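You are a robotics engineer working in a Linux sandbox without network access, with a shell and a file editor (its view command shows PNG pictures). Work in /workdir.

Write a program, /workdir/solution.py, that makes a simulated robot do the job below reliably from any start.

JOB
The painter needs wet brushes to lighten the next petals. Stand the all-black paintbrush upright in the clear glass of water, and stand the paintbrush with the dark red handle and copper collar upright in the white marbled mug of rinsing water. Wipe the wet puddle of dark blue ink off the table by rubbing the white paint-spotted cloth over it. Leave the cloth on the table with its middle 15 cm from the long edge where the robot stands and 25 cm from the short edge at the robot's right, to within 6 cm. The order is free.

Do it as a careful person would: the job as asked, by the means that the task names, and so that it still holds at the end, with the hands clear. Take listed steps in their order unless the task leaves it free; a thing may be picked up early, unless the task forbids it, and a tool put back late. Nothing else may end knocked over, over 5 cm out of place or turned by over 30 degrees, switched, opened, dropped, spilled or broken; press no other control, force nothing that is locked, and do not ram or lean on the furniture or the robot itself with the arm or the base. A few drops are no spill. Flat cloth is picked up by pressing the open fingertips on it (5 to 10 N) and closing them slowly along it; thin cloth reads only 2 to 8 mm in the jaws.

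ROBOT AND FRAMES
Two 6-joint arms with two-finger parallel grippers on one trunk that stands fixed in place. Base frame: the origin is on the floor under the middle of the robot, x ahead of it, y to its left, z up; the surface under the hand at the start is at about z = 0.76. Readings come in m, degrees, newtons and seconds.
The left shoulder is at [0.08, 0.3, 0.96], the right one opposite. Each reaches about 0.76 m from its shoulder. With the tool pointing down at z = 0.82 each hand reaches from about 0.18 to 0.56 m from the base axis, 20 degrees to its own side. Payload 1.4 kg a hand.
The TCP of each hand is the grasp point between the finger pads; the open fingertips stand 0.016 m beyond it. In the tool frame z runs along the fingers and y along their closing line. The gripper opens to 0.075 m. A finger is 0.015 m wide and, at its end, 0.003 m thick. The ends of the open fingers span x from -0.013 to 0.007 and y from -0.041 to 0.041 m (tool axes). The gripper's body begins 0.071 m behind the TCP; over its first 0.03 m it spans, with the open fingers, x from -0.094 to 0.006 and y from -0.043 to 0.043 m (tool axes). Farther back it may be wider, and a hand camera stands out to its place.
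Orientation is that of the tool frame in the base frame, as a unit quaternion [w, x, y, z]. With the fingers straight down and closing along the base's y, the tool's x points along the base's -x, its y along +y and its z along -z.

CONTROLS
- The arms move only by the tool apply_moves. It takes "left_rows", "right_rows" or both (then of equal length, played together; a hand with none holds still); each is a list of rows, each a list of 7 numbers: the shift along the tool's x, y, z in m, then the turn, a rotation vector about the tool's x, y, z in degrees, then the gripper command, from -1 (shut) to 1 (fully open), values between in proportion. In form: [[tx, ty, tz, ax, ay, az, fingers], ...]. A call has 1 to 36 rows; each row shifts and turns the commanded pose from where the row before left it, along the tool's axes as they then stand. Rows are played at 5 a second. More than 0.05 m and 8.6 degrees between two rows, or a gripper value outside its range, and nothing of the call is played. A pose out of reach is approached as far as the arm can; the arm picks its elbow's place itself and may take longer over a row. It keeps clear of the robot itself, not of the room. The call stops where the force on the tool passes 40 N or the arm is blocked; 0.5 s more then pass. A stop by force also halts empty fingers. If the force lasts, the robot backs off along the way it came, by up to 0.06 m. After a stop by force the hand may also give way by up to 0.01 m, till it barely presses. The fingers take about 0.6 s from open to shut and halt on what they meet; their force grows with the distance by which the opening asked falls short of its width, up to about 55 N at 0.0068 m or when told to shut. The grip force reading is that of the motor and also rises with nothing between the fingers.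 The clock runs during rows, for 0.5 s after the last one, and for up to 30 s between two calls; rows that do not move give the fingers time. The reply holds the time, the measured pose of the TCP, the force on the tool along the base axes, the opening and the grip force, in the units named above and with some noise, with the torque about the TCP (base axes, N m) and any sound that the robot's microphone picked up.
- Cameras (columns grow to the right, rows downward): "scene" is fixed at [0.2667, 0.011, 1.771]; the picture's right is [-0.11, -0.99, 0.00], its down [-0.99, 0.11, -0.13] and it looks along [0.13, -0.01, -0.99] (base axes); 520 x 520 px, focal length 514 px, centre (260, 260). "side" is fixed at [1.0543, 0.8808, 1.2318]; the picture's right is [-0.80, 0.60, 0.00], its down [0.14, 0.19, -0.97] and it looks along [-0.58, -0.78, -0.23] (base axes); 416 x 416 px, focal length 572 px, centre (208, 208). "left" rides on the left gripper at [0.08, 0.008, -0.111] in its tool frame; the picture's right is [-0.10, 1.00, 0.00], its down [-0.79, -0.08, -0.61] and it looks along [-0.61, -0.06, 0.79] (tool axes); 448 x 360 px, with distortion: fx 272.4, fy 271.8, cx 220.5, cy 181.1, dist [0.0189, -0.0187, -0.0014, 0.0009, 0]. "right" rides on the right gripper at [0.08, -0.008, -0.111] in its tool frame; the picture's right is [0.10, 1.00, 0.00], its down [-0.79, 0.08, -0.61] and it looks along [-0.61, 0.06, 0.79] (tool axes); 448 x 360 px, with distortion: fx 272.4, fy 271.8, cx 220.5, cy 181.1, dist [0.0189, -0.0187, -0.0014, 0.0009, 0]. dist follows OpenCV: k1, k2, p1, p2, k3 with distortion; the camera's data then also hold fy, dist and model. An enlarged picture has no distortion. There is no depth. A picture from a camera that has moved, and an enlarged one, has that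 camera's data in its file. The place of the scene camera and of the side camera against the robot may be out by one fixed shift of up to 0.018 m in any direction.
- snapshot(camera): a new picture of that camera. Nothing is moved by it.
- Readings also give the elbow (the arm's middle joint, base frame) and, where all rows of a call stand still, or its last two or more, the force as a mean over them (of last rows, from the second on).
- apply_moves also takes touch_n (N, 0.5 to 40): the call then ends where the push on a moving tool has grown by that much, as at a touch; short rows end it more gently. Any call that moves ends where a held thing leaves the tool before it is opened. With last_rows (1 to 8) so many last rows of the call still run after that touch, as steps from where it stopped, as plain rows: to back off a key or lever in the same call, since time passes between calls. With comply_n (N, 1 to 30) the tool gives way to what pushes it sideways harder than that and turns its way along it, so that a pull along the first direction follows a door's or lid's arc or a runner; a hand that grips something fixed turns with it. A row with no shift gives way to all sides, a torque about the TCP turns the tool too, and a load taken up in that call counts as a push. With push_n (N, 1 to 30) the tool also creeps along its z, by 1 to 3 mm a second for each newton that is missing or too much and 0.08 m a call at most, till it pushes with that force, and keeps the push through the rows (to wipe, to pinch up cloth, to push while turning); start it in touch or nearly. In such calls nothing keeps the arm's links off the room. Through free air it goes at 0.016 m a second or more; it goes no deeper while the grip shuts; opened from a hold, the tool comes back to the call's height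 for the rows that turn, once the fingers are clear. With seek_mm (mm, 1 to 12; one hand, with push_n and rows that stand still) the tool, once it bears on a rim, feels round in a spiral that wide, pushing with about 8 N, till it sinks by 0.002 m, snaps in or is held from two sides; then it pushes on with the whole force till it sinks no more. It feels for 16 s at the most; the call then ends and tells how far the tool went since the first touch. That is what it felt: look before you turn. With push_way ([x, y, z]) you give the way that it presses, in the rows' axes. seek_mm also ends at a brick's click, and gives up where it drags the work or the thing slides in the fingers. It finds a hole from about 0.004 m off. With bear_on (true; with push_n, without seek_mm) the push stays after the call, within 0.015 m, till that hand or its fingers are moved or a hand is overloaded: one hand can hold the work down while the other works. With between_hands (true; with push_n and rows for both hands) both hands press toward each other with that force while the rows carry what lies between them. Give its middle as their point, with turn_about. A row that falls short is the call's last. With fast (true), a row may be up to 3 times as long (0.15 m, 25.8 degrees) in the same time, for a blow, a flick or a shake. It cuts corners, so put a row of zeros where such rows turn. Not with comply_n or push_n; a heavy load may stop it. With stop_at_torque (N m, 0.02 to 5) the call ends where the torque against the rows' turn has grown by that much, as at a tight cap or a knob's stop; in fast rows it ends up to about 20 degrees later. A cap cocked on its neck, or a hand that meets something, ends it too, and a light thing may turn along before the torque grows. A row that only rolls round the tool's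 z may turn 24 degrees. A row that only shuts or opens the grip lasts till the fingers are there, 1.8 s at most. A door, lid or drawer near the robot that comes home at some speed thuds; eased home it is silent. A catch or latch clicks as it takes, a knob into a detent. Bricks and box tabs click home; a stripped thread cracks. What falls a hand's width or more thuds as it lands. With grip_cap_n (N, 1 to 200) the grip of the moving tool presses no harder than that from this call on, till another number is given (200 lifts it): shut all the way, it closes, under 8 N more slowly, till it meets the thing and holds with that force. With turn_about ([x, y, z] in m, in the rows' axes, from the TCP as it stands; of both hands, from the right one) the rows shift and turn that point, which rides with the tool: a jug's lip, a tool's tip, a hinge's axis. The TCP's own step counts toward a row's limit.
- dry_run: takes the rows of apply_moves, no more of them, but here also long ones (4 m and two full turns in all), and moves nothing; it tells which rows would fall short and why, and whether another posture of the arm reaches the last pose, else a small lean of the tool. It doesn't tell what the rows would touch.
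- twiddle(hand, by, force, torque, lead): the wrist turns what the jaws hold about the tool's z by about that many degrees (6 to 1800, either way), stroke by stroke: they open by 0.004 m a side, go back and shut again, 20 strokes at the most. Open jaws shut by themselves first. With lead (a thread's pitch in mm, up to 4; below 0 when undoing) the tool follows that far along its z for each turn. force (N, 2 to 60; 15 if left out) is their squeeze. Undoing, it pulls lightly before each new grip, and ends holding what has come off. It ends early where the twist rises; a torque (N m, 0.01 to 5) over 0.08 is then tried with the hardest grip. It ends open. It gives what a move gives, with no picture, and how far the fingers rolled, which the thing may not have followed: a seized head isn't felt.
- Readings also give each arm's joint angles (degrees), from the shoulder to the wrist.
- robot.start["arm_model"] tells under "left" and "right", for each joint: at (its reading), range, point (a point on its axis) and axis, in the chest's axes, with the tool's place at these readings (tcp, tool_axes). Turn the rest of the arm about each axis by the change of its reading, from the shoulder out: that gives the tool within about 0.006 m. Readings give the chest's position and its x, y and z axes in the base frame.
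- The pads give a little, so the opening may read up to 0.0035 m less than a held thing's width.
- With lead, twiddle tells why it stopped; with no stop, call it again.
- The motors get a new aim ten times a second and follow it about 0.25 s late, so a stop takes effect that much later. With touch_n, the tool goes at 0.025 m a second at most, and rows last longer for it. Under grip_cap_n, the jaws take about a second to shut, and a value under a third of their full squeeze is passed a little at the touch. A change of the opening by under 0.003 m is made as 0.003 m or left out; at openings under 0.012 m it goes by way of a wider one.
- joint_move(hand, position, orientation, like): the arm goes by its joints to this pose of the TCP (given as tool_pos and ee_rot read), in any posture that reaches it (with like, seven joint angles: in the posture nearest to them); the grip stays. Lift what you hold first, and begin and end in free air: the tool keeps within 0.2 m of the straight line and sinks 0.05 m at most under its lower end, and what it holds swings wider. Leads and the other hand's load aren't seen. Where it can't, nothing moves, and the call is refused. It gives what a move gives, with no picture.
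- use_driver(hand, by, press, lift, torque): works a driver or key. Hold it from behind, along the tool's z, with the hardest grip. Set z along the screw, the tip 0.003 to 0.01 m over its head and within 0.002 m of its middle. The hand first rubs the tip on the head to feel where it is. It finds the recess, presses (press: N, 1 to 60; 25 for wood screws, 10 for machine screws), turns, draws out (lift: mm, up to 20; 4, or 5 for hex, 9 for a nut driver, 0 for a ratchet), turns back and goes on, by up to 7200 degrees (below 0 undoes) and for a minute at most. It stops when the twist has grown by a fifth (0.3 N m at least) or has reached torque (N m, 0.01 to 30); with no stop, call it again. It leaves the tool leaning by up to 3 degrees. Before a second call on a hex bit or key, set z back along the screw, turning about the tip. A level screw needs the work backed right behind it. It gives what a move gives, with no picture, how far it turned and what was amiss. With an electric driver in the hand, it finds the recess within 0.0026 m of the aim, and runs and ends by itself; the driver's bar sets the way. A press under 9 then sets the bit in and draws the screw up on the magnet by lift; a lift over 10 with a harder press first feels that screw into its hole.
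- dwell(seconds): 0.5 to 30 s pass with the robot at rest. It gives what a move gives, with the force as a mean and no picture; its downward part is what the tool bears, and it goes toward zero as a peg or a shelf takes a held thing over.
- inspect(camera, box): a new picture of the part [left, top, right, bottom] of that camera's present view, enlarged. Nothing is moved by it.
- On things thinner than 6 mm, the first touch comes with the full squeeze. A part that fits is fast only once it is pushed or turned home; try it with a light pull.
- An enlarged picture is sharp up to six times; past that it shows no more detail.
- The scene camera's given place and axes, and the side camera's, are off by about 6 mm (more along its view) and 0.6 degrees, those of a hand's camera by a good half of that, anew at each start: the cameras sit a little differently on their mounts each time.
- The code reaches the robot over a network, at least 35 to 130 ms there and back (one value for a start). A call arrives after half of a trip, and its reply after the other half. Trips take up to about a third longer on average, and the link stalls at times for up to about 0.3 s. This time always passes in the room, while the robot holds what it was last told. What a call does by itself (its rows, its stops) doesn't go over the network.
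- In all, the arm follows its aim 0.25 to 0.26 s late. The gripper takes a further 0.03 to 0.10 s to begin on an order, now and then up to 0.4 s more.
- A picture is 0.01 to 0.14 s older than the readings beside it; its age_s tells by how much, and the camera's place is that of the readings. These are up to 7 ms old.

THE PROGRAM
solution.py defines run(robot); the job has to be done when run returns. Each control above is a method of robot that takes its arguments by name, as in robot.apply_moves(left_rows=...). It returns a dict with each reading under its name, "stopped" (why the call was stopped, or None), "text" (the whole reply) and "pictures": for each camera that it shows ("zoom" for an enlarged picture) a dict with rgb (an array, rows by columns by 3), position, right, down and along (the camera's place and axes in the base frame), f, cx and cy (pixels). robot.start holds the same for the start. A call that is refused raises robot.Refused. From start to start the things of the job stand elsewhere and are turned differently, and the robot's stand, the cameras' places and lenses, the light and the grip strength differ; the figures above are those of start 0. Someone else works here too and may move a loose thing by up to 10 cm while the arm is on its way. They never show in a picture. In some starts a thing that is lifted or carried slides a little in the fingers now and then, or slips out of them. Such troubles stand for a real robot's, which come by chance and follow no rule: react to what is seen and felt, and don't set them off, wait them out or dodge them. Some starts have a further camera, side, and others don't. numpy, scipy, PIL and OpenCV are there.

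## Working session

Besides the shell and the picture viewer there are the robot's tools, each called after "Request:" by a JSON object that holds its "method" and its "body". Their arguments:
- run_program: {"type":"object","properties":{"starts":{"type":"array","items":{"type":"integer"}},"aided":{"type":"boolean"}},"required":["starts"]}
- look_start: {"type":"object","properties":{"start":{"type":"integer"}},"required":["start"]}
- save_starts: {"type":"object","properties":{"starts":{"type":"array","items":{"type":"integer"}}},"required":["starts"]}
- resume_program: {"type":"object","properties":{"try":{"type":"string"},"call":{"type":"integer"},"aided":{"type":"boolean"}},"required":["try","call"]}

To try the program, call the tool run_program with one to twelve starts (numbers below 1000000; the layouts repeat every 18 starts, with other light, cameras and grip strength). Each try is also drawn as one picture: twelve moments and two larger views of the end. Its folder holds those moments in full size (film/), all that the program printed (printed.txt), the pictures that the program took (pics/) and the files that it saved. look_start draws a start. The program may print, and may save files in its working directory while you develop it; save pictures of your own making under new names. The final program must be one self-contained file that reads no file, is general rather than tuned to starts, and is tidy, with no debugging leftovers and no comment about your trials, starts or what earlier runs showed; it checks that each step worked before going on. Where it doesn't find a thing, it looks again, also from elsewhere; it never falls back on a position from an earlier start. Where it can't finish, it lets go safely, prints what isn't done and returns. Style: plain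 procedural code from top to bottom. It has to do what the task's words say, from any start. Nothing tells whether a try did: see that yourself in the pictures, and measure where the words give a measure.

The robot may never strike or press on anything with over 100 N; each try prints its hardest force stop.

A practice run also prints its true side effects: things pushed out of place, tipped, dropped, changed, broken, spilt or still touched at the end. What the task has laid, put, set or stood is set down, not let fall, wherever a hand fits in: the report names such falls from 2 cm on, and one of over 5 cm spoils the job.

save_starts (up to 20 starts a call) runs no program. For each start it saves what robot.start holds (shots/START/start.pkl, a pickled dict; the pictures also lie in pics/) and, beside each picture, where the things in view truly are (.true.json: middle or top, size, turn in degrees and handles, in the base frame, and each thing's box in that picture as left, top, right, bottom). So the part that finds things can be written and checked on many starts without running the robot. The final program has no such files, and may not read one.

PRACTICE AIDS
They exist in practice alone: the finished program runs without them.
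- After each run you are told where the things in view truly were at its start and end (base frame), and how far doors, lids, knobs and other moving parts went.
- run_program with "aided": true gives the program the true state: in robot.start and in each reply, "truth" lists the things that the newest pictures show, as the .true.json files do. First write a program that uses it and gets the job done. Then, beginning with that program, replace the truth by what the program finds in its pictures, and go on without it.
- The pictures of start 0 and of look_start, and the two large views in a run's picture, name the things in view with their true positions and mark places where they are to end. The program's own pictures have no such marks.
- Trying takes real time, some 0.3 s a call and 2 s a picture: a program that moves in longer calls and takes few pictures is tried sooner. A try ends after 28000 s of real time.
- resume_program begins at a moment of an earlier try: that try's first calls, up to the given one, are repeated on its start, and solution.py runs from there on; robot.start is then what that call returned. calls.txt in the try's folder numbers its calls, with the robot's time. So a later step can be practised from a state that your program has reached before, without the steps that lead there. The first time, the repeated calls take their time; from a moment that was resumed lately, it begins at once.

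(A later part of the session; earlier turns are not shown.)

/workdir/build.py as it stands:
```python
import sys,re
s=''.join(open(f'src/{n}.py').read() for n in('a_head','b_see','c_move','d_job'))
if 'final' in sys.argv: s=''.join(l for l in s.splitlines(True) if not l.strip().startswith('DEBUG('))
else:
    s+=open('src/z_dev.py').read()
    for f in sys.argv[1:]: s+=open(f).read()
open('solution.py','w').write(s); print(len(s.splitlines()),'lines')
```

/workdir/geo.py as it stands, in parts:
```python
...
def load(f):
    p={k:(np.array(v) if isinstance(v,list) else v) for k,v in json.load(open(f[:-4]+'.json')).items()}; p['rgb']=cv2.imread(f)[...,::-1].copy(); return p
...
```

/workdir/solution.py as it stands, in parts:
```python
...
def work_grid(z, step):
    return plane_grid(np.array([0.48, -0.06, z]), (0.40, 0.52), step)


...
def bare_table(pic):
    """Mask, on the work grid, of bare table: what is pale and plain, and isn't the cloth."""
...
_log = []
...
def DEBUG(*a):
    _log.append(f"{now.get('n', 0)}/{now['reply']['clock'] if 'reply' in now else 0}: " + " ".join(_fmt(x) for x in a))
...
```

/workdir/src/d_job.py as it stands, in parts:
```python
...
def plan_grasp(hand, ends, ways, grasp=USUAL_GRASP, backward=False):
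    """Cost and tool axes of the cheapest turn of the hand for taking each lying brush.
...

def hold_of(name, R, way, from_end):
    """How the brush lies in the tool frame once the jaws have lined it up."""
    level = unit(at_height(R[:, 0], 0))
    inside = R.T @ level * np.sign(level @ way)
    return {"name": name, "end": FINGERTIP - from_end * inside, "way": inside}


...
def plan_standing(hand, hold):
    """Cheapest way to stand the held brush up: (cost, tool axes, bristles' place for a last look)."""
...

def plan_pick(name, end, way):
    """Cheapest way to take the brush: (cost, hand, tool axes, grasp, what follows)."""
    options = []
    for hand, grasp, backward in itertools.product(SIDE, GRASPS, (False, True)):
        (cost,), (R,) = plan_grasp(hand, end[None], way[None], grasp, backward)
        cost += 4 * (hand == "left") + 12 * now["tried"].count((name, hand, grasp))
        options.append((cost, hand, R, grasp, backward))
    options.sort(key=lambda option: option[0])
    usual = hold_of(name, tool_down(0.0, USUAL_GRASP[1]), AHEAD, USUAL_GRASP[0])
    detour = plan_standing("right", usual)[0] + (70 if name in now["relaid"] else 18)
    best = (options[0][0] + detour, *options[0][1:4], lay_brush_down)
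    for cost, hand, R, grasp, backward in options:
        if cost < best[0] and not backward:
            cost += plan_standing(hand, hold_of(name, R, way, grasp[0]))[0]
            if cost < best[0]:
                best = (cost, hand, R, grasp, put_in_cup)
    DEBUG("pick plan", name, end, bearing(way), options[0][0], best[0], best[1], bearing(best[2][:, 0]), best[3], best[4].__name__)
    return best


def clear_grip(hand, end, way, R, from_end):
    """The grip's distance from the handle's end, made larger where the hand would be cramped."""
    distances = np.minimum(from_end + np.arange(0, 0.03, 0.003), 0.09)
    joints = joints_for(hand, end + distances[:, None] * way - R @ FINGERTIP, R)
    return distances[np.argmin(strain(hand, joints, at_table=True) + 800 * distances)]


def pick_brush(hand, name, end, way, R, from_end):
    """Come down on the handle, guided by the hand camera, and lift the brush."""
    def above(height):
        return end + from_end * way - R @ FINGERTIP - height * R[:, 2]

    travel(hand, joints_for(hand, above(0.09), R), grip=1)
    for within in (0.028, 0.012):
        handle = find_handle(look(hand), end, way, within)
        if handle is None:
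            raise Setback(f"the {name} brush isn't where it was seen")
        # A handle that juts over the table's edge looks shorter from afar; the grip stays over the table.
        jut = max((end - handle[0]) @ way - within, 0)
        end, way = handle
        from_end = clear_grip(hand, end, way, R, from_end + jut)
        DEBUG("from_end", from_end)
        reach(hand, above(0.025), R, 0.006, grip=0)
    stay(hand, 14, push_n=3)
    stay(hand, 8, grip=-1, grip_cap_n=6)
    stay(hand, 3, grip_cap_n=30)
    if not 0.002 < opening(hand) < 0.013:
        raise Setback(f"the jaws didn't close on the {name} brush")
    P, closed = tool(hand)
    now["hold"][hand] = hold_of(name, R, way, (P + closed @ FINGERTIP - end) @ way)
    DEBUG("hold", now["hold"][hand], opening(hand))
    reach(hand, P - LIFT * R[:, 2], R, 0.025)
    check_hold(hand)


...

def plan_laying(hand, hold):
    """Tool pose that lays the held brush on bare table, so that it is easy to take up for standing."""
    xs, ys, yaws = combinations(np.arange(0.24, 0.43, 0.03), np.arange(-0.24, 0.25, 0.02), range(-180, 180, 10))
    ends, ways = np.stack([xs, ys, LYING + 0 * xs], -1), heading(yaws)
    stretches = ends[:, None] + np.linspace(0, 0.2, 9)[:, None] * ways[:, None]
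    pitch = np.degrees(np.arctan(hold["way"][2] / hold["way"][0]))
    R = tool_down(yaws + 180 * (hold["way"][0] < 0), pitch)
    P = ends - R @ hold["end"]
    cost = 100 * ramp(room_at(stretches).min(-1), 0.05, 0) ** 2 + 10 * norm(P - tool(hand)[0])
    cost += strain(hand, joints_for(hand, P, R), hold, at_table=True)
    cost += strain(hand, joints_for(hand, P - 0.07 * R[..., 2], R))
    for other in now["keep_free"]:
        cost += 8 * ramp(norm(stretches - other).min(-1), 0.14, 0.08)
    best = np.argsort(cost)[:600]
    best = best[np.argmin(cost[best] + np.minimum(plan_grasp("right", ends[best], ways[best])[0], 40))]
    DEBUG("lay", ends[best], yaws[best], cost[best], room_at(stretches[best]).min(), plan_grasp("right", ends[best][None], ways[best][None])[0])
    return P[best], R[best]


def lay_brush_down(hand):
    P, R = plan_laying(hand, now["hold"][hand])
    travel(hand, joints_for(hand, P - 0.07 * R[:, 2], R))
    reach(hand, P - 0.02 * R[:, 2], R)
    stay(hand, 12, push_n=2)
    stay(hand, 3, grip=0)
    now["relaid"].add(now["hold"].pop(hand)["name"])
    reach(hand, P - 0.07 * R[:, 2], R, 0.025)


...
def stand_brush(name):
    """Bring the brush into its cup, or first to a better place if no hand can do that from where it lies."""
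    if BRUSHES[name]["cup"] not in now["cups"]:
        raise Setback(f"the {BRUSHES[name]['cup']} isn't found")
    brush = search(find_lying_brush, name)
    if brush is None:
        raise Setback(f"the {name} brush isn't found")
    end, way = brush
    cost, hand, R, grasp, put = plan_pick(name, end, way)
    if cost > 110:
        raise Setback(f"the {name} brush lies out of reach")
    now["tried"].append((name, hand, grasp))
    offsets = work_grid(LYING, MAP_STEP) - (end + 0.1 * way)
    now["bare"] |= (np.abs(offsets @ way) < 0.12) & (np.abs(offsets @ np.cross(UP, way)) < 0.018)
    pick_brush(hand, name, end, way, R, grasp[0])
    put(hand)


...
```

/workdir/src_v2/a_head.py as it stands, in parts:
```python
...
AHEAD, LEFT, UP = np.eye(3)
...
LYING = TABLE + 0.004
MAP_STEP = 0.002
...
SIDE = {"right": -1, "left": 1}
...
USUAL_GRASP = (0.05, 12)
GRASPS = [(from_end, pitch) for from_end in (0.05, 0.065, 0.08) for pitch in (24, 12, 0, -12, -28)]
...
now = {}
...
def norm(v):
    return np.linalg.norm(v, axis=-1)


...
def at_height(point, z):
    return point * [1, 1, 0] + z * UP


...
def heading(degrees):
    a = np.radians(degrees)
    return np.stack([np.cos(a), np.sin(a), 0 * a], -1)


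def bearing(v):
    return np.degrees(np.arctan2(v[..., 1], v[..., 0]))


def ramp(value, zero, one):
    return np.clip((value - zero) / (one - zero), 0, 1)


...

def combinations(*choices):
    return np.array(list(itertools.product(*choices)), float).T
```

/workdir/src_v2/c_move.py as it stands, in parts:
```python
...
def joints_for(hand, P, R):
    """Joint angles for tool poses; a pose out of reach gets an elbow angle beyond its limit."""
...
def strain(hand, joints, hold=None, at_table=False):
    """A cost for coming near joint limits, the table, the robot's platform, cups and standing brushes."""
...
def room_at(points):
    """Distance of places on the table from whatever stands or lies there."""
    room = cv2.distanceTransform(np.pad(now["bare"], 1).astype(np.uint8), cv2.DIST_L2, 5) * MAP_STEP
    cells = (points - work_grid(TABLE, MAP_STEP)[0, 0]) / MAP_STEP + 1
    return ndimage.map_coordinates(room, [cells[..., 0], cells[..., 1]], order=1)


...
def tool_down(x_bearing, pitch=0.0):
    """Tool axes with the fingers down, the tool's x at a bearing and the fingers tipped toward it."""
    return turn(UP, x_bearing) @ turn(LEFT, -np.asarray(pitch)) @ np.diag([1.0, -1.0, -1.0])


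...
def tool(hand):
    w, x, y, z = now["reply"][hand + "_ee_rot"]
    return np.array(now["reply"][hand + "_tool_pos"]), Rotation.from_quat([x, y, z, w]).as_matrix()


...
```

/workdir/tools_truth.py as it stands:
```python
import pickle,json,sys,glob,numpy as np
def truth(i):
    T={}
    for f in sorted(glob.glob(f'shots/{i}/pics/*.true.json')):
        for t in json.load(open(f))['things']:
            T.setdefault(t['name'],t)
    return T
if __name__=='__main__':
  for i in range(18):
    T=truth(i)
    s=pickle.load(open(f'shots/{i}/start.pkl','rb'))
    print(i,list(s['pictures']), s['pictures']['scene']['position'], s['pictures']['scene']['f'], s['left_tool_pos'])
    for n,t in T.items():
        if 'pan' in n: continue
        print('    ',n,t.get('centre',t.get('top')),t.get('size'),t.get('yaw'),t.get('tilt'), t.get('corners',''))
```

```bash
cd /workdir && python3 - <<'E'
p='src/d_job.py'; s=open(p).read()
old=s[s.index("def plan_laying("):s.index("def lay_brush_down")]
s=s.replace(old,'')
old=s[s.index("def plan_pick("):s.index("def clear_grip")]
new='''def plan_laying(hand, hold, start):
    """Cheapest way to lay the held brush on bare table, handy for the usual grasp: (cost, tool position, axes)."""
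    xs, ys, yaws = combinations(np.arange(0.24, 0.43, 0.03), np.arange(-0.24, 0.25, 0.02), range(-180, 180, 10))
    ends, ways = np.stack([xs, ys, LYING + 0 * xs], -1), heading(yaws)
    stretches = ends[:, None] + np.linspace(0, 0.2, 9)[:, None] * ways[:, None]
    pitch = np.degrees(np.arctan(hold["way"][2] / hold["way"][0]))
    R = tool_down(yaws + 180 * (hold["way"][0] < 0), pitch)
    P = ends - R @ hold["end"]
    cost = 100 * ramp(room_at(stretches).min(-1), 0.05, 0) ** 2 + 10 * norm(P - start)
    cost += strain(hand, joints_for(hand, P, R), hold, at_table=True)
    cost += strain(hand, joints_for(hand, P - 0.07 * R[..., 2], R))
    for other in now["keep_free"]:
        cost += 8 * ramp(norm(stretches - other).min(-1), 0.14, 0.08)
    fair = np.flatnonzero(cost < cost.min() + 40)
    total = cost[fair] + np.minimum(plan_grasp("right", ends[fair], ways[fair])[0], 40)
    best = fair[total.argmin()]
    DEBUG("lay", ends[best], yaws[best], total.min(), room_at(stretches[best]).min(), total.min() - cost[best])
    return total.min(), P[best], R[best]


def plan_pick(name, end, way):
    """Cheapest way to take the brush: (cost, hand, tool axes, grasp, what follows)."""
    options = []
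    for hand, grasp, backward in itertools.product(SIDE, GRASPS, (False, True)):
        (cost,), (R,) = plan_grasp(hand, end[None], way[None], grasp, backward)
        cost += 4 * (hand == "left") + 12 * now["tried"].count((name, hand, grasp))
        options.append((cost, hand, R, grasp, backward))
    usual = hold_of(name, tool_down(0.0, USUAL_GRASP[1]), AHEAD, USUAL_GRASP[0])
    detour = plan_standing("right", usual)[0] + (60 if name in now["relaid"] else 12)
    best = (np.inf,)
    for cost, hand, R, grasp, backward in sorted(options, key=by_cost):
        hold = hold_of(name, R, way, grasp[0])
        if cost < best[0] and not backward:
            total = cost + plan_standing(hand, hold)[0]
            best = min(best, (total, hand, R, grasp, put_in_cup), key=by_cost)
        if cost + detour < best[0]:
            total = cost + detour + plan_laying(hand, hold, end)[0]
            best = min(best, (total, hand, R, grasp, lay_brush_down), key=by_cost)
    DEBUG("pick plan", name, end, bearing(way), detour, best[0], best[1], bearing(best[2][:, 0]), best[3], best[4].__name__)
    return best


'''
s=s.replace(old,new)
s=s.replace('P, R = plan_laying(hand, now["hold"][hand])','_, P, R = plan_laying(hand, now["hold"][hand], tool(hand)[0])')
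strip='''    offsets = work_grid(LYING, MAP_STEP) - (end + 0.1 * way)
    now["bare"] |= (np.abs(offsets @ way) < 0.12) & (np.abs(offsets @ np.cross(UP, way)) < 0.018)
'''
s=s.replace(strip,'').replace("    cost, hand, R, grasp, put = plan_pick(",strip+"    cost, hand, R, grasp, put = plan_pick(")
s=s.replace("key=lambda option: option[0]","key=by_cost")
open(p,'w').write(s)
p='src/c_move.py'; s=open(p).read(); s=s.replace("key=lambda option: option[0]","key=by_cost"); open(p,'w').write(s)
p='src/a_head.py'; s=open(p).read(); s=s.replace("def combinations(",'''def by_cost(option):
    return option[0]


def combinations('''); open(p,'w').write(s)
E
cat > test_plan.py <<'E'
import pickle,os,sys,time
from solution import *
import solution as S
from tools_truth import truth
np.set_printoptions(precision=3,suppress=True,linewidth=200)
for i in (map(int,sys.argv[1:]) if sys.argv[1:] else range(18)):
    st=pickle.load(open(f'shots/{i}/start.pkl','rb')); p=st['pictures']['scene']; T=truth(i)
    mug=np.array(T['marbled mug']['centre']); mug-=0.016*heading(T['marbled mug']['yaw']); cl=np.array(T['blotting cloth']['centre'])
    now.update(cloth=None,reply=st)
    now.update(relaid=set(),tried=[],cups={'mug':at_height(mug,.855),'glass':at_height(np.array(T['water glass']['centre']),.852)},standing={},eye=p['position'],bare=bare_table(p),whole={'scene':p},keep_free=[cl+[0,.187,0],cl],hold={})
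    for name,tn in(('red','dark red round brush'),('black','black round brush')):
        end=np.array(T[tn]['centre'])-[T[tn]['size'][2]/2,0,0]; way=AHEAD
        offsets = work_grid(LYING, MAP_STEP) - (end + 0.1 * way)
        now["bare"] |= (np.abs(offsets @ way) < 0.12) & (np.abs(offsets @ np.cross(UP, way)) < 0.018)
        t=time.time(); S._log.clear(); c,hand,R,fe,put=plan_pick(name,end,way); l=S._log[-1]; t=time.time()-t
        hold=hold_of(name,R,way,fe[0]); plan_laying(hand,hold,end)
        print(i,name[:3],' '.join(l.split(']')[1].split()[1:])[:50].ljust(50),S._log[-1].split('lay')[1],round(t,1))
        now["bare"] |= norm(work_grid(LYING, MAP_STEP)-now['keep_free'][0])<0.05
E
python3 build.py; python3 test_plan.py | cut -c1-175
```

```text
1289 lines
0 red 21.5 15.3 right -12 (0.05 12) put_in_cup            [0.36 0.02 0.764] -40 11.2 0.04433 0.384 1.1
0 bla 14.9 10.4 right -6 (0.08 12) put_in_cup             [0.33 0.06 0.764] -40 8.51 0.0656 0 0.8
1 red 21 14.8 right -12 (0.05 12) put_in_cup              [0.39 0.1 0.764] 120 1.82 0.048 0 1.2
1 bla 14.4 11 right -6 (0.08 12) put_in_cup               [0.39 0.1 0.764] 120 2.05 0.048 0 0.8
2 red 24.3 19.6 right -12 (0.05 12) put_in_cup            [0.42 0.04 0.764] -30 44.3 0.02257 0.0004354 0.9
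2 bla 14.2 3.59 right -6 (0.05 12) put_in_cup             [0.36 0.02 0.764] -30 9.75 0.05514 0 0.3
3 red 22.6 16.4 right -12 (0.05 12) put_in_cup            [0.33 0.14 0.764] -10 3.81 0.04264 0 1.4
3 bla 17.2 12.8 right -6 (0.08 12) put_in_cup             [0.39 0.06 0.764] 120 1.33 0.06 0 1.0
4 red 20.8 10.2 right -6 (0.05 12) put_in_cup             [0.33 0.12 0.764] -30 16.6 0.04 0.57 0.8
4 bla 15.7 9.59 right 0 (0.08 12) put_in_cup              [0.3 0.12 0.764] -30 9.66 0.05439 0.0006666 0.3
5 red 22.1 23.4 right -9 (0.05 0) put_in_cup              [0.27 0.16 0.764] -20 10.8 0.04361 1.55 2.2
5 bla 14.5 28.5 right 177 (0.065 12) lay_brush_down       [0.33 0.02 0.764] 120 9.34 0.04173 0.9 1.3
6 red 26 25.1 right -6 (0.05 0) put_in_cup                [0.42 -1.11e-16 0.764] -60 8.2 0.04279 0.124 2.5
6 bla 13.6 35.2 right -6 (0.065 -12) put_in_cup           [0.42 -1.11e-16 0.764] -60 9.14 0.04279 0.124 1.4
7 red 27 16.4 right -6 (0.05 12) put_in_cup               [0.27 0.12 0.764] 0 19.3 0.03839 0.495 0.7
7 bla 15.1 9.33 right 0 (0.08 12) put_in_cup              [0.27 0.18 0.764] -10 6.71 0.04397 1.48 0.2
8 red 20.8 12 right -9 (0.05 12) put_in_cup               [0.3 0.08 0.764] -10 9.4 0.04039 0 0.7
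8 bla 16.6 10.9 right -3 (0.08 12) put_in_cup             [0.3 0.14 0.764] -10 1.48 0.058 0 0.4
9 red 21.7 12.9 right -9 (0.05 12) put_in_cup             [0.42 0.06 0.764] -30 6.41 0.05839 0 0.7
9 bla 15.3 9.89 right -3 (0.08 12) put_in_cup             [0.39 0.1 0.764] 120 1.94 0.05 0 0.4
10 red 25.7 21 right -12 (0.05 12) put_in_cup              [0.42 0.06 0.764] -30 8.66 0.048 0 1.0
10 bla 16.7 6.14 right -6 (0.05 12) put_in_cup             [0.33 0.14 0.764] -10 0.991 0.06 0 0.4
11 red 29.5 24.8 right -12 (0.05 12) put_in_cup            [0.42 0.06 0.764] -30 8.82 0.04716 0 1.0
11 bla 15.5 4.96 right -6 (0.05 12) put_in_cup             [0.33 0.12 0.764] -10 1.45 0.04754 0.009076 0.3
12 red 21.9 13.1 right -9 (0.05 12) put_in_cup             [0.27 0.18 0.764] 0 10 0.036 0.397 0.6
12 bla 14.5 9 right -3 (0.08 12) put_in_cup                [0.3 0.06 0.764] -40 9.72 0.0499 0 0.5
13 red 24.3 18.1 right -12 (0.05 12) put_in_cup            [0.36 0.12 0.764] 120 5.79 0.042 0.36 1.2
13 bla 14.4 10.1 right -6 (0.065 0) put_in_cup             [0.36 0.04 0.764] 120 7.27 0.042 0.74 0.7
14 red 24 15.2 right -9 (0.05 12) put_in_cup               [0.27 0.18 0.764] 0 18.2 0.03 0.397 0.8
14 bla 15.5 9.75 right -3 (0.08 12) put_in_cup             [0.3 -0.02 0.764] -20 12.3 0.04376 0 0.5
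15 red 19.9 22.9 right -9 (0.05 0) put_in_cup              [0.33 -1.11e-16 0.764] -30 9.17 0.05176 0 1.5
15 bla 14 26.5 right 177 (0.065 12) lay_brush_down         [0.36 -1.11e-16 0.764] 120 7.78 0.066 0.598 1.0
16 red 21.1 12.3 right -9 (0.05 12) put_in_cup             [0.27 0.18 0.764] 0 9.99 0.036 0.397 0.9
16 bla 15 9.5 right -3 (0.08 12) put_in_cup                [0.3 0.16 0.764] -10 1.86 0.066 0.36 0.6
17 red 21.6 16.6 right -9 (0.05 24) put_in_cup             [0.33 0.06 0.764] -10 12.3 0.04163 0.564 0.9
17 bla 26 15.4 right -6 (0.05 12) put_in_cup               [0.33 0.14 0.764] -10 0.991 0.05154 0 0.9
```

```bash
cd /workdir && python3 - <<'E'
p='src/d_job.py'; s=open(p).read()
cg=s[s.index("def clear_grip"):s.index("def pick_brush")]
s=s.replace(cg,'').replace("def hold_of(",cg+"def hold_of(")
s=s.replace("        hold = hold_of(name, R, way, grasp[0])\n","        hold = hold_of(name, R, way, clear_grip(hand, end, way, R, grasp[0]))\n")
open(p,'w').write(s)
E
python3 build.py; python3 test_plan.py 5 6 15 23 24 33 41 42 51 0 13| cut -c1-175
```

```text
1289 lines
5 red 22.1 23.4 right -9 (0.05 0) put_in_cup              [0.27 0.16 0.764] -20 10.8 0.04361 1.55 2.2
5 bla 14.5 28.5 right 177 (0.065 12) lay_brush_down       [0.33 0.02 0.764] 120 9.34 0.04173 0.9 1.3
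6 red 26 25.1 right -6 (0.05 0) put_in_cup                [0.42 -1.11e-16 0.764] -60 8.2 0.04279 0.124 2.5
6 bla 13.6 37.6 right -9 (0.08 -12) put_in_cup            [0.42 -1.11e-16 0.764] -60 9.27 0.04279 0.124 1.4
15 red 19.9 22.9 right -9 (0.05 0) put_in_cup              [0.33 -1.11e-16 0.764] -30 9.17 0.05176 0 2.0
15 bla 14 26.5 right 177 (0.065 12) lay_brush_down         [0.36 -1.11e-16 0.764] 120 7.78 0.066 0.598 1.3
23 red 23 24.9 right -9 (0.05 0) put_in_cup                [0.36 0.1 0.764] 130 8.92 0.03918 2.55 1.6
23 bla 14.5 38.2 right 177 (0.065 12) lay_brush_down       [0.27 -0.06 0.764] -40 19 0.03593 0.174 1.5
24 red 20.9 20.2 right -6 (0.05 0) put_in_cup              [0.42 -0.08 0.764] -40 6 0.05145 0 2.0
24 bla 14 29.9 left 180 (0.065 12) lay_brush_down          [0.27 0.16 0.764] -30 8 0.04648 5.98 1.1
33 red 21.4 24.9 right -9 (0.05 0) put_in_cup              [0.33 0.02 0.764] -30 7.2 0.04679 0 2.3
33 bla 15.8 26.1 right 177 (0.065 12) lay_brush_down       [0.33 0.02 0.764] 120 5.7 0.052 0 1.0
41 red 21.8 23 right -9 (0.05 0) put_in_cup                [0.27 0.14 0.764] -10 5.83 0.04154 0.01707 1.9
41 bla 14.5 26.4 right 177 (0.065 12) lay_brush_down       [0.33 0.02 0.764] 120 7.24 0.046 0.9 0.9
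42 red 22.5 21.7 right -6 (0.05 0) put_in_cup              [0.39 0.06 0.764] -30 4.71 0.06279 0 2.1
42 bla 14.5 25.9 left 180 (0.065 12) lay_brush_down        [0.27 0.12 0.764] -20 3.47 0.05369 0.0991 0.9
51 red 20.4 23.1 right -9 (0.05 0) put_in_cup              [0.33 -1.11e-16 0.764] -30 9.17 0.0541 0 2.0
51 bla 14.4 24.8 right 177 (0.065 12) lay_brush_down       [0.33 0.02 0.764] 120 5.7 0.05 0 1.1
0 red 21.5 15.3 right -12 (0.05 12) put_in_cup            [0.36 0.02 0.764] -40 11.2 0.04433 0.384 1.1
0 bla 14.9 10.4 right -6 (0.08 12) put_in_cup             [0.33 0.06 0.764] -40 8.51 0.0656 0 0.9
13 red 24.3 18.1 right -12 (0.05 12) put_in_cup            [0.36 0.12 0.764] 120 5.79 0.042 0.36 1.5
13 bla 14.4 10.1 right -6 (0.065 0) put_in_cup             [0.36 0.04 0.764] 120 7.27 0.042 0.74 1.0
```

```bash
cd /workdir && ls && ls tmp runs | head -120 && wc -l src/*.py && cat build.py
```

```text
build.py
devlib.py
exp1.py
exp2.py
exp3.py
exp4.py
feas.py
geo.py
kin.py
mont.py
pics
runs
shots
slide.py
solution.py
src
src_v1
src_v2
start0
summ.py
test_plan.py
test_see.py
tmp
tools_montage.py
tools_truth.py
view_rect.py
vlog.py
runs:
002_start0
003_start1
004_start1
005_start0
005_start1
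006_start0
006_start1
006_start3
010_start0
010_start5
011_start1
011_start2
011_start5
011_start6
012_start3
012_start4
012_start6
012_start7
012_start8
012_start9
013_start4
014_start4
015_start10
015_start11
015_start12
015_start13
015_start14
015_start15
015_start16
015_start17
016_start101
016_start202
016_start303
016_start404
016_start505
016_start606
016_start707
016_start808
017_start0
017_start2
017_start5
017_start7
018_start1234
018_start13579
018_start161803
018_start2345
018_start24680
018_start271828
018_start31415
018_start577215
018_start86420
018_start999983
019_start13
019_start14
019_start15
019_start271828
019_start577215
019_start999983
020_start0
020_start13
020_start16
021_start13
021_start14
021_start15
021_start999983
022_start999983
023_start999983
024_start999983
025_start999983
026_start999983
027_start999983
028_start15
028_start271828
028_start577215
028_start999983
029_start2
029_start271828
029_start999983
030_start123470
030_start192867
030_start296272
030_start322788
030_start363654
030_start437695
030_start567399
030_start589477
030_start970535
031_start110094
031_start114273
031_start257468
031_start263993
031_start271694
031_start355072
031_start632752
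031_start836387
031_start836929
032_start110094
033_start110094
034_start110094
035_start110094
035_start192867
035_start23
035_start24
035_start263993
035_start42

tmp:
a.png
a.txt
b.png
b.txt
bound.py
cl.py
deepstat.py
elbow.py
end.png
endcheck.py
final_v2.py
gap.py
   95 src/a_head.py
  381 src/b_see.py
  273 src/c_move.py
  505 src/d_job.py
   35 src/z_dev.py
 1289 total
import sys,re
s=''.join(open(f'src/{n}.py').read() for n in('a_head','b_see','c_move','d_job'))
if 'final' in sys.argv: s=''.join(l for l in s.splitlines(True) if not l.strip().startswith('DEBUG('))
else:
    s+=open('src/z_dev.py').read()
    for f in sys.argv[1:]: s+=open(f).read()
open('solution.py','w').write(s); print(len(s.splitlines()),'lines')
```

```bash
cd /workdir && cat src/a_head.py src/c_move.py
```

```text
"""Stand two paintbrushes in their cups, wipe up the ink and leave the cloth at its place."""
import itertools

import cv2
import numpy as np
from scipy import ndimage
from scipy.spatial.transform import Rotation

AHEAD, LEFT, UP = np.eye(3)
TABLE = 0.76
LYING = TABLE + 0.004
MAP_STEP = 0.002

# A brush's length includes its bristles; "firm" is the part that bears on a cup's floor.
BRUSHES = {
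    "red": {"length": 0.198, "firm": 0.177, "cup": "mug"},
    "black": {"length": 0.206, "firm": 0.200, "cup": "glass"},
}
# "mouth" and "bulk" are radii; "rest" is the lean, in degrees, at which the brush lies against the rim.
CUPS = {
    "mug": {"rim": TABLE + 0.095, "floor": TABLE + 0.007, "mouth": 0.035, "bulk": 0.07, "rest": 33},
    "glass": {"rim": TABLE + 0.092, "floor": TABLE + 0.015, "mouth": 0.039, "bulk": 0.042, "rest": 40},
}
CLOTH_FROM_FRONT, CLOTH_FROM_RIGHT = 0.15, 0.25

SIDE = {"right": -1, "left": 1}
UPPER_ARM, FOREARM, WRIST, HAND_LENGTH, HAND_OFFSET = 0.264, 0.2522, 0.0738, 0.1665, 0.044
JOINT_ZERO = np.array([0, 0, 13.75, -13.75, 90, 0])
JOINT_MIN = np.array([-148, -88, 26, -88, 2, -118])
JOINT_MAX = np.array([173, 118, 175, 88, 178, 118])
PARKED = np.array([-60, 10, 90, 72, 90, 0])
# Balls (x, y, z, radius in the tool frame) that cover fingers, gripper body, wrist and hand camera.
HAND_BALLS = np.array([
    [-0.003, 0, -0.003, 0.02], [-0.02, 0.02, -0.045, 0.028], [-0.02, -0.02, -0.045, 0.028],
    [-0.02, 0.025, -0.088, 0.033], [-0.02, -0.025, -0.088, 0.033], [-0.07, 0.025, -0.088, 0.033],
    [-0.07, -0.025, -0.088, 0.033], [-0.044, 0, -0.13, 0.04], [-0.05, 0, -0.175, 0.05],
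    [0.035, 0, -0.115, 0.02], [0.08, 0, -0.115, 0.025]])
PLATFORM_FRONT, PLATFORM_TOP = 0.16, 0.87
FINGERTIP = np.array([-0.003, 0, 0.0125])
# Ways to take a brush: distance from the handle's end, and how far the fingers tip toward the tool's x.
USUAL_GRASP = (0.05, 12)
GRASPS = [(from_end, pitch) for from_end in (0.05, 0.065, 0.08) for pitch in (24, 12, 0, -12, -28)]
LIFT = 0.12
RELEASE_LEAN = 12

# What is known of the robot and the table at present.
now = {}


class Setback(Exception):
    """A step didn't work; it is to be tried anew after a fresh look."""


def norm(v):
    return np.linalg.norm(v, axis=-1)


def unit(v):
    return v / norm(v)[..., None]


def at_height(point, z):
    return point * [1, 1, 0] + z * UP


def turn(axis, degrees):
    vector = np.radians(degrees)[..., None] * axis
    return Rotation.from_rotvec(vector.reshape(-1, 3)).as_matrix().reshape(vector.shape + (3,))


def heading(degrees):
    a = np.radians(degrees)
    return np.stack([np.cos(a), np.sin(a), 0 * a], -1)


def bearing(v):
    return np.degrees(np.arctan2(v[..., 1], v[..., 0]))


def ramp(value, zero, one):
    return np.clip((value - zero) / (one - zero), 0, 1)


def peak(score):
    return np.unravel_index(np.argmax(score), score.shape)


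def by_cost(option):
    return option[0]


def combinations(*choices):
    return np.array(list(itertools.product(*choices)), float).T


# ---------------------------------------------------------------- the arms' geometry

def shoulder(hand):
    return np.array([0.06, 0.3 * SIDE[hand], 0.96])


def arm_distance(points):
    """Level distance from the nearer shoulder."""
    return np.min([norm((points - shoulder(hand))[..., :2]) for hand in SIDE], 0)


def joints_for(hand, P, R):
    """Joint angles for tool poses; a pose out of reach gets an elbow angle beyond its limit."""
    x, z = R[..., 0], R[..., 2]
    wrist = P - HAND_LENGTH * z - HAND_OFFSET * x - shoulder(hand)
    swing = bearing(wrist)
    out, aside = heading(swing), heading(swing + 90)
    dip = np.arctan2(-z[..., 2], (z * out).sum(-1))
    a = norm(wrist[..., :2]) - 0.02 - WRIST * np.cos(dip)
    b = wrist[..., 2] + WRIST * np.sin(dip)
    stretch = (a * a + b * b - UPPER_ARM ** 2 - FOREARM ** 2) / (2 * UPPER_ARM * FOREARM)
    bend = np.arccos(np.clip(stretch, -1, 1)) - 2 * np.maximum(stretch - 1, 0)
    slope = np.arctan2(b, a) + np.arctan2(FOREARM * np.sin(bend), UPPER_ARM + FOREARM * np.cos(bend))
    under = -out * np.sin(dip)[..., None] - UP * np.cos(dip)[..., None]
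    roll = np.arctan2((x * np.cross(z, under)).sum(-1), (x * under).sum(-1))
    yaw = np.arcsin(np.clip((z * aside).sum(-1), -1, 1))
    angles = np.stack([-SIDE[hand] * np.radians(swing), np.pi / 2 - slope, bend, dip + slope - bend,
                       SIDE[hand] * yaw, -SIDE[hand] * roll], -1)
    return np.degrees(angles) + JOINT_ZERO


def pose_at(hand, joints):
    """Tool position, tool axes, elbow, forearm's end and wrist motor for joint angles."""
    swing, tilt, bend, flex, yaw, roll = np.moveaxis(np.radians(joints - JOINT_ZERO), -1, 0)[..., None]
    out = heading(-SIDE[hand] * np.degrees(swing[..., 0]))
    elbow = shoulder(hand) + 0.02 * out + UPPER_ARM * (out * np.sin(tilt) + UP * np.cos(tilt))
    cuff = elbow + FOREARM * (out * np.sin(tilt + bend) + UP * np.cos(tilt + bend))
    dip = flex + tilt + bend - np.pi / 2
    ahead, under = out * np.cos(dip) - UP * np.sin(dip), -out * np.sin(dip) - UP * np.cos(dip)
    z = ahead * np.cos(yaw) + SIDE[hand] * np.cross(UP, out) * np.sin(yaw)
    x = under * np.cos(roll) - SIDE[hand] * np.cross(z, under) * np.sin(roll)
    P = cuff + WRIST * ahead + HAND_LENGTH * z + HAND_OFFSET * x
    return P, np.stack([x, np.cross(z, x), z], -1), elbow, cuff, cuff + WRIST * ahead - 0.07 * under


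def arm_balls(hand, joints, hold=None):
    """Centres and radii of balls that cover the arm, and the brush that it holds."""
    P, R, elbow, cuff, motor = pose_at(hand, joints)
    balls = HAND_BALLS
    if hold:
        along = np.linspace(0, BRUSHES[hold["name"]]["length"], 7)[:, None]
        balls = np.vstack([balls, np.hstack([hold["end"] + along * hold["way"], np.full((7, 1), 0.008)])])
    forearm = elbow[..., None, :] + np.linspace(0, 1, 6)[:, None] * (cuff - elbow)[..., None, :]
    on_tool = P[..., None, :] + balls[:, :3] @ np.swapaxes(R, -1, -2)
    return np.concatenate([on_tool, forearm, motor[..., None, :]], -2), np.append(balls[:, 3], np.full(7, 0.045))


def strain(hand, joints, hold=None, at_table=False):
    """A cost for coming near joint limits, the table, the robot's platform, cups and standing brushes."""
    centres, radii = arm_balls(hand, joints, hold)
    x, z = centres[..., 0], centres[..., 2]
    gaps = [np.hypot(np.maximum(x - PLATFORM_FRONT, 0), np.maximum(z - PLATFORM_TOP, 0))]
    if not at_table:
        gaps.append(z - TABLE - 0.005)
    for name, middle in now["cups"].items():
        beside = norm(centres[..., :2] - middle[:2]) - CUPS[name]["bulk"]
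        above = z - middle[2]
        gaps.append(np.maximum(np.maximum(beside, above), 0.0) + 0.4 * np.maximum(np.minimum(beside, above), 0))
    for points in now["standing"].values():
        gaps += [norm(centres - point) - 0.015 for point in points]
    crowding = sum(np.maximum(0.04 - (gap - radii).min(-1), 0) ** 3 for gap in gaps) / 0.0125 ** 3
    slack = np.minimum(joints - JOINT_MIN, JOINT_MAX - joints)
    return crowding + (np.maximum(8 - slack, 0) ** 2).sum(-1) / 4


def room_at(points):
    """Distance of places on the table from whatever stands or lies there."""
    room = cv2.distanceTransform(np.pad(now["bare"], 1).astype(np.uint8), cv2.DIST_L2, 5) * MAP_STEP
    cells = (points - work_grid(TABLE, MAP_STEP)[0, 0]) / MAP_STEP + 1
    return ndimage.map_coordinates(room, [cells[..., 0], cells[..., 1]], order=1)


def hidden(hand, joints, points):
    """Whether the arm stands between these points and the scene camera."""
    centres, radii = arm_balls(hand, joints)
    rays = unit(now["eye"] - points)
    offsets = centres[..., None, :, :] - points[..., None, :]
    return (norm(np.cross(offsets, rays[..., None, :])) < radii).any(-1)


def tool_down(x_bearing, pitch=0.0):
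    """Tool axes with the fingers down, the tool's x at a bearing and the fingers tipped toward it."""
    return turn(UP, x_bearing) @ turn(LEFT, -np.asarray(pitch)) @ np.diag([1.0, -1.0, -1.0])


# ---------------------------------------------------------------- moving and looking

def tool(hand):
    w, x, y, z = now["reply"][hand + "_ee_rot"]
    return np.array(now["reply"][hand + "_tool_pos"]), Rotation.from_quat([x, y, z, w]).as_matrix()


def posture(hand):
    return np.delete(now["reply"][hand + "_joint angles"], 2)


def opening(hand):
    return now["reply"][hand + "_grip_width"]


def bend_elbow(hand):
    """Bend an elbow that is all but straight; left so, it could fold the wrong way and stick there."""
    joints = posture(hand)
    if joints[2] < JOINT_ZERO[2] + 6:
        joints += (40 - joints[2]) * np.array([0, -0.65, 1, -0.35, 0, 0])
        P, R = pose_at(hand, joints)[:2]
        now["reply"] = now["robot"].joint_move(hand=hand, position=P.tolist(), like=np.insert(joints, 2, 0).tolist(),
                                               orientation=np.roll(Rotation.from_matrix(R).as_quat(), 1).tolist())


def play(hand, rows, **options):
    for first in range(0, len(rows), 36):
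        part = [[float(value) for value in row] for row in rows[first:first + 36]]
        now["grip"][hand] = part[-1][6]
        now["reply"] = now["robot"].apply_moves(**{hand + "_rows": part}, **options)
        if now["reply"]["stopped"]:
            raise Setback(f"the {hand} arm stopped: {now['reply']['stopped']}")
    bend_elbow(hand)


def stay(hand, rows, grip=None, **options):
    """Rows that stand still; the grip may be one value or one for each row."""
    grips = np.broadcast_to(now["grip"][hand] if grip is None else grip, rows)
    play(hand, [[0, 0, 0, 0, 0, 0, value] for value in grips], **options)


def follow(hand, poses, step=0.03, grip=None, **options):
    """Straight moves from the measured pose through the given ones."""
    P, R = tool(hand)
    grip = now["grip"][hand] if grip is None else grip
    rows = []
    for next_P, next_R in poses:
        spin = Rotation.from_matrix(R.T @ next_R).as_rotvec(degrees=True)
        count = int(max(norm(next_P - P) / step, norm(spin) / 8)) + 1
        for _ in range(count):
            rows.append([*(R.T @ (next_P - P) / count), *(spin / count), grip])
            R = R @ Rotation.from_rotvec(spin / count, degrees=True).as_matrix()
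        P = next_P
    play(hand, rows, **options)


def lift_a_little(hand, height, grip=None):
    P, R = tool(hand)
    follow(hand, [(P + height * UP, R)], grip=grip)


def reach(hand, P, R, within=0.008, **options):
    """A straight move, repeated as long as the soft joints leave the tool too far off."""
    for _ in range(3):
        follow(hand, [(P, R)], **options)
        if norm(tool(hand)[0] - P) < within:
            break
    if norm(tool(hand)[0] - P) > 0.03:
        raise Setback(f"the {hand} hand didn't get to its place")


def travel(hand, goal, grip=None):
    """Go to a posture by the joints, by way of the detour that keeps best clear of everything."""
    start = posture(hand)
    chance = np.random.default_rng(0)
    detours = chance.normal(size=(500, 6)) * [25, 25, 25, 35, 15, 25] * np.linspace(0, 1, 500)[:, None]
    vias = (start + goal) / 2 + detours
    share = np.linspace(0, 1, 12)[:, None, None]
    paths = np.concatenate([start + share * (vias - start), vias + share[1:] * (goal - vias)])
    P, R = pose_at(hand, paths)[:2]
    lengths = norm(np.diff(P, axis=0)).sum(0)
    centres, radii = arm_balls(hand, paths, now["hold"].get(hand))
    lowness = ramp((centres[..., 2] - radii).min(-1), TABLE + 0.115, TABLE + 0.07)
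    cost = (strain(hand, paths, now["hold"].get(hand)) + 3 * lowness).mean(0) + lengths + norm(detours) / 100
    best = cost.argmin()
    follow(hand, zip(P[1:, best], R[1:, best]), step=0.04, grip=grip)
    if norm(tool(hand)[0] - P[-1, best]) > 0.012:
        reach(hand, P[-1, best], R[-1, best], 0.012)


def rise(hand):
    """Straight up, as far as is needed to clear a cup and the joints allow."""
    P, R = tool(hand)
    for z in np.arange(min(P[2] + 0.13, TABLE + 0.3), P[2] + 0.02, -0.02):
        joints = joints_for(hand, at_height(P, z), R)
        if np.minimum(joints - JOINT_MIN, JOINT_MAX - joints)[:5].min() > 6:
            reach(hand, at_height(P, z), R, 0.025)
            break


def park(hand):
    if np.abs(posture(hand) - PARKED).max() > 8:
        travel(hand, PARKED, grip=1)


def look(camera, around=None, half=0.0):
    """A new picture, enlarged round a point if one is given; the scene camera's place is corrected."""
    if around is None:
        pic = now["robot"].snapshot(camera=camera)["pictures"][camera]
    else:
        whole = now["whole"][camera]
        height, width = whole["rgb"].shape[:2]
        size = min(half * whole["f"] / norm(around - whole["position"]), height / 2 - 1)
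        u, v = np.clip(project(whole, around), size, [width - size, height - size])
        box = [int(u - size), int(v - size), int(u + size), int(v + size)]
        pic = now["robot"].inspect(camera=camera, box=box)["pictures"]["zoom"]
    pic = dict(pic, camera=camera)
    if camera == "scene":
        pic["position"] = pic["position"] + now["scene_shift"]
    if around is None:
        now["whole"][camera] = pic
    return pic


def without_arm(pic, hand):
    """The picture with the arm blacked out, which the finders take as unseen."""
    rgb = np.maximum(pic["rgb"], 1)
    for centre, radius in zip(*arm_balls(hand, posture(hand))):
        size = (radius + 0.008) * pic["f"] / norm(centre - pic["position"])
        cv2.circle(rgb, [int(value) for value in project(pic, centre)], int(size), (0, 0, 0), -1)
    return dict(pic, rgb=rgb)


def without_fingers(pic, hand):
    """A hand camera's picture with its own open gripper blacked out."""
    rgb = np.maximum(pic["rgb"], 1)
    height, width = rgb.shape[:2]
    P, R = tool(hand)
    for side, border in ((-1, 0), (1, width)):
        u, v = project(pic, P + R @ [0.004, 0.033 * side, 0.023])
        corners = [(u, v), (u + 20 * side, v), (border, v + height / 4), (border, height), (u, height)]
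        cv2.fillPoly(rgb, [np.array(corners, np.int32)], (0, 0, 0))
    rgb[int(0.72 * height):] = 0
    return dict(pic, rgb=rgb)


def look_down_at(spot, height):
    """A picture of a spot on the table from the camera of the hand that gets there more easily."""
    yaws, backs = combinations(range(0, 360, 20), (0, 0.05, 0.1))
    R = tool_down(yaws)
    P = at_height(spot, TABLE + height) + (backs + 0.3 * height - 0.03)[:, None] * R[..., 0]
    options = []
    for hand in SIDE:
        joints = joints_for(hand, P, R)
        cost = strain(hand, joints) + 40 * backs + np.abs(joints[:, 5]) / 100 + 3 * (hand == "left")
        options.append((cost.min(), hand, joints[cost.argmin()]))
    cost, hand, joints = min(options, key=by_cost)
    if cost > 40:
        return None
    park("left" if hand == "right" else "right")
    travel(hand, joints, grip=1)
    return without_fingers(look(hand), hand)


def search(finder, *details):
    """What a finder makes of the scene picture, else of a new one, else of the hand cameras' views."""
    found = finder(now["whole"]["scene"], *details)
    if found is None:
        found = finder(look("scene", np.array([0.45, -0.1, TABLE]), 0.4), *details)
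    for y in (-0.4, -0.1, 0.2):
        pic = look_down_at(np.array([0.42, y, TABLE]), 0.22) if found is None else None
        if pic:
            found = finder(pic, *details)
    for hand in SIDE:
        park(hand)
    return found
```

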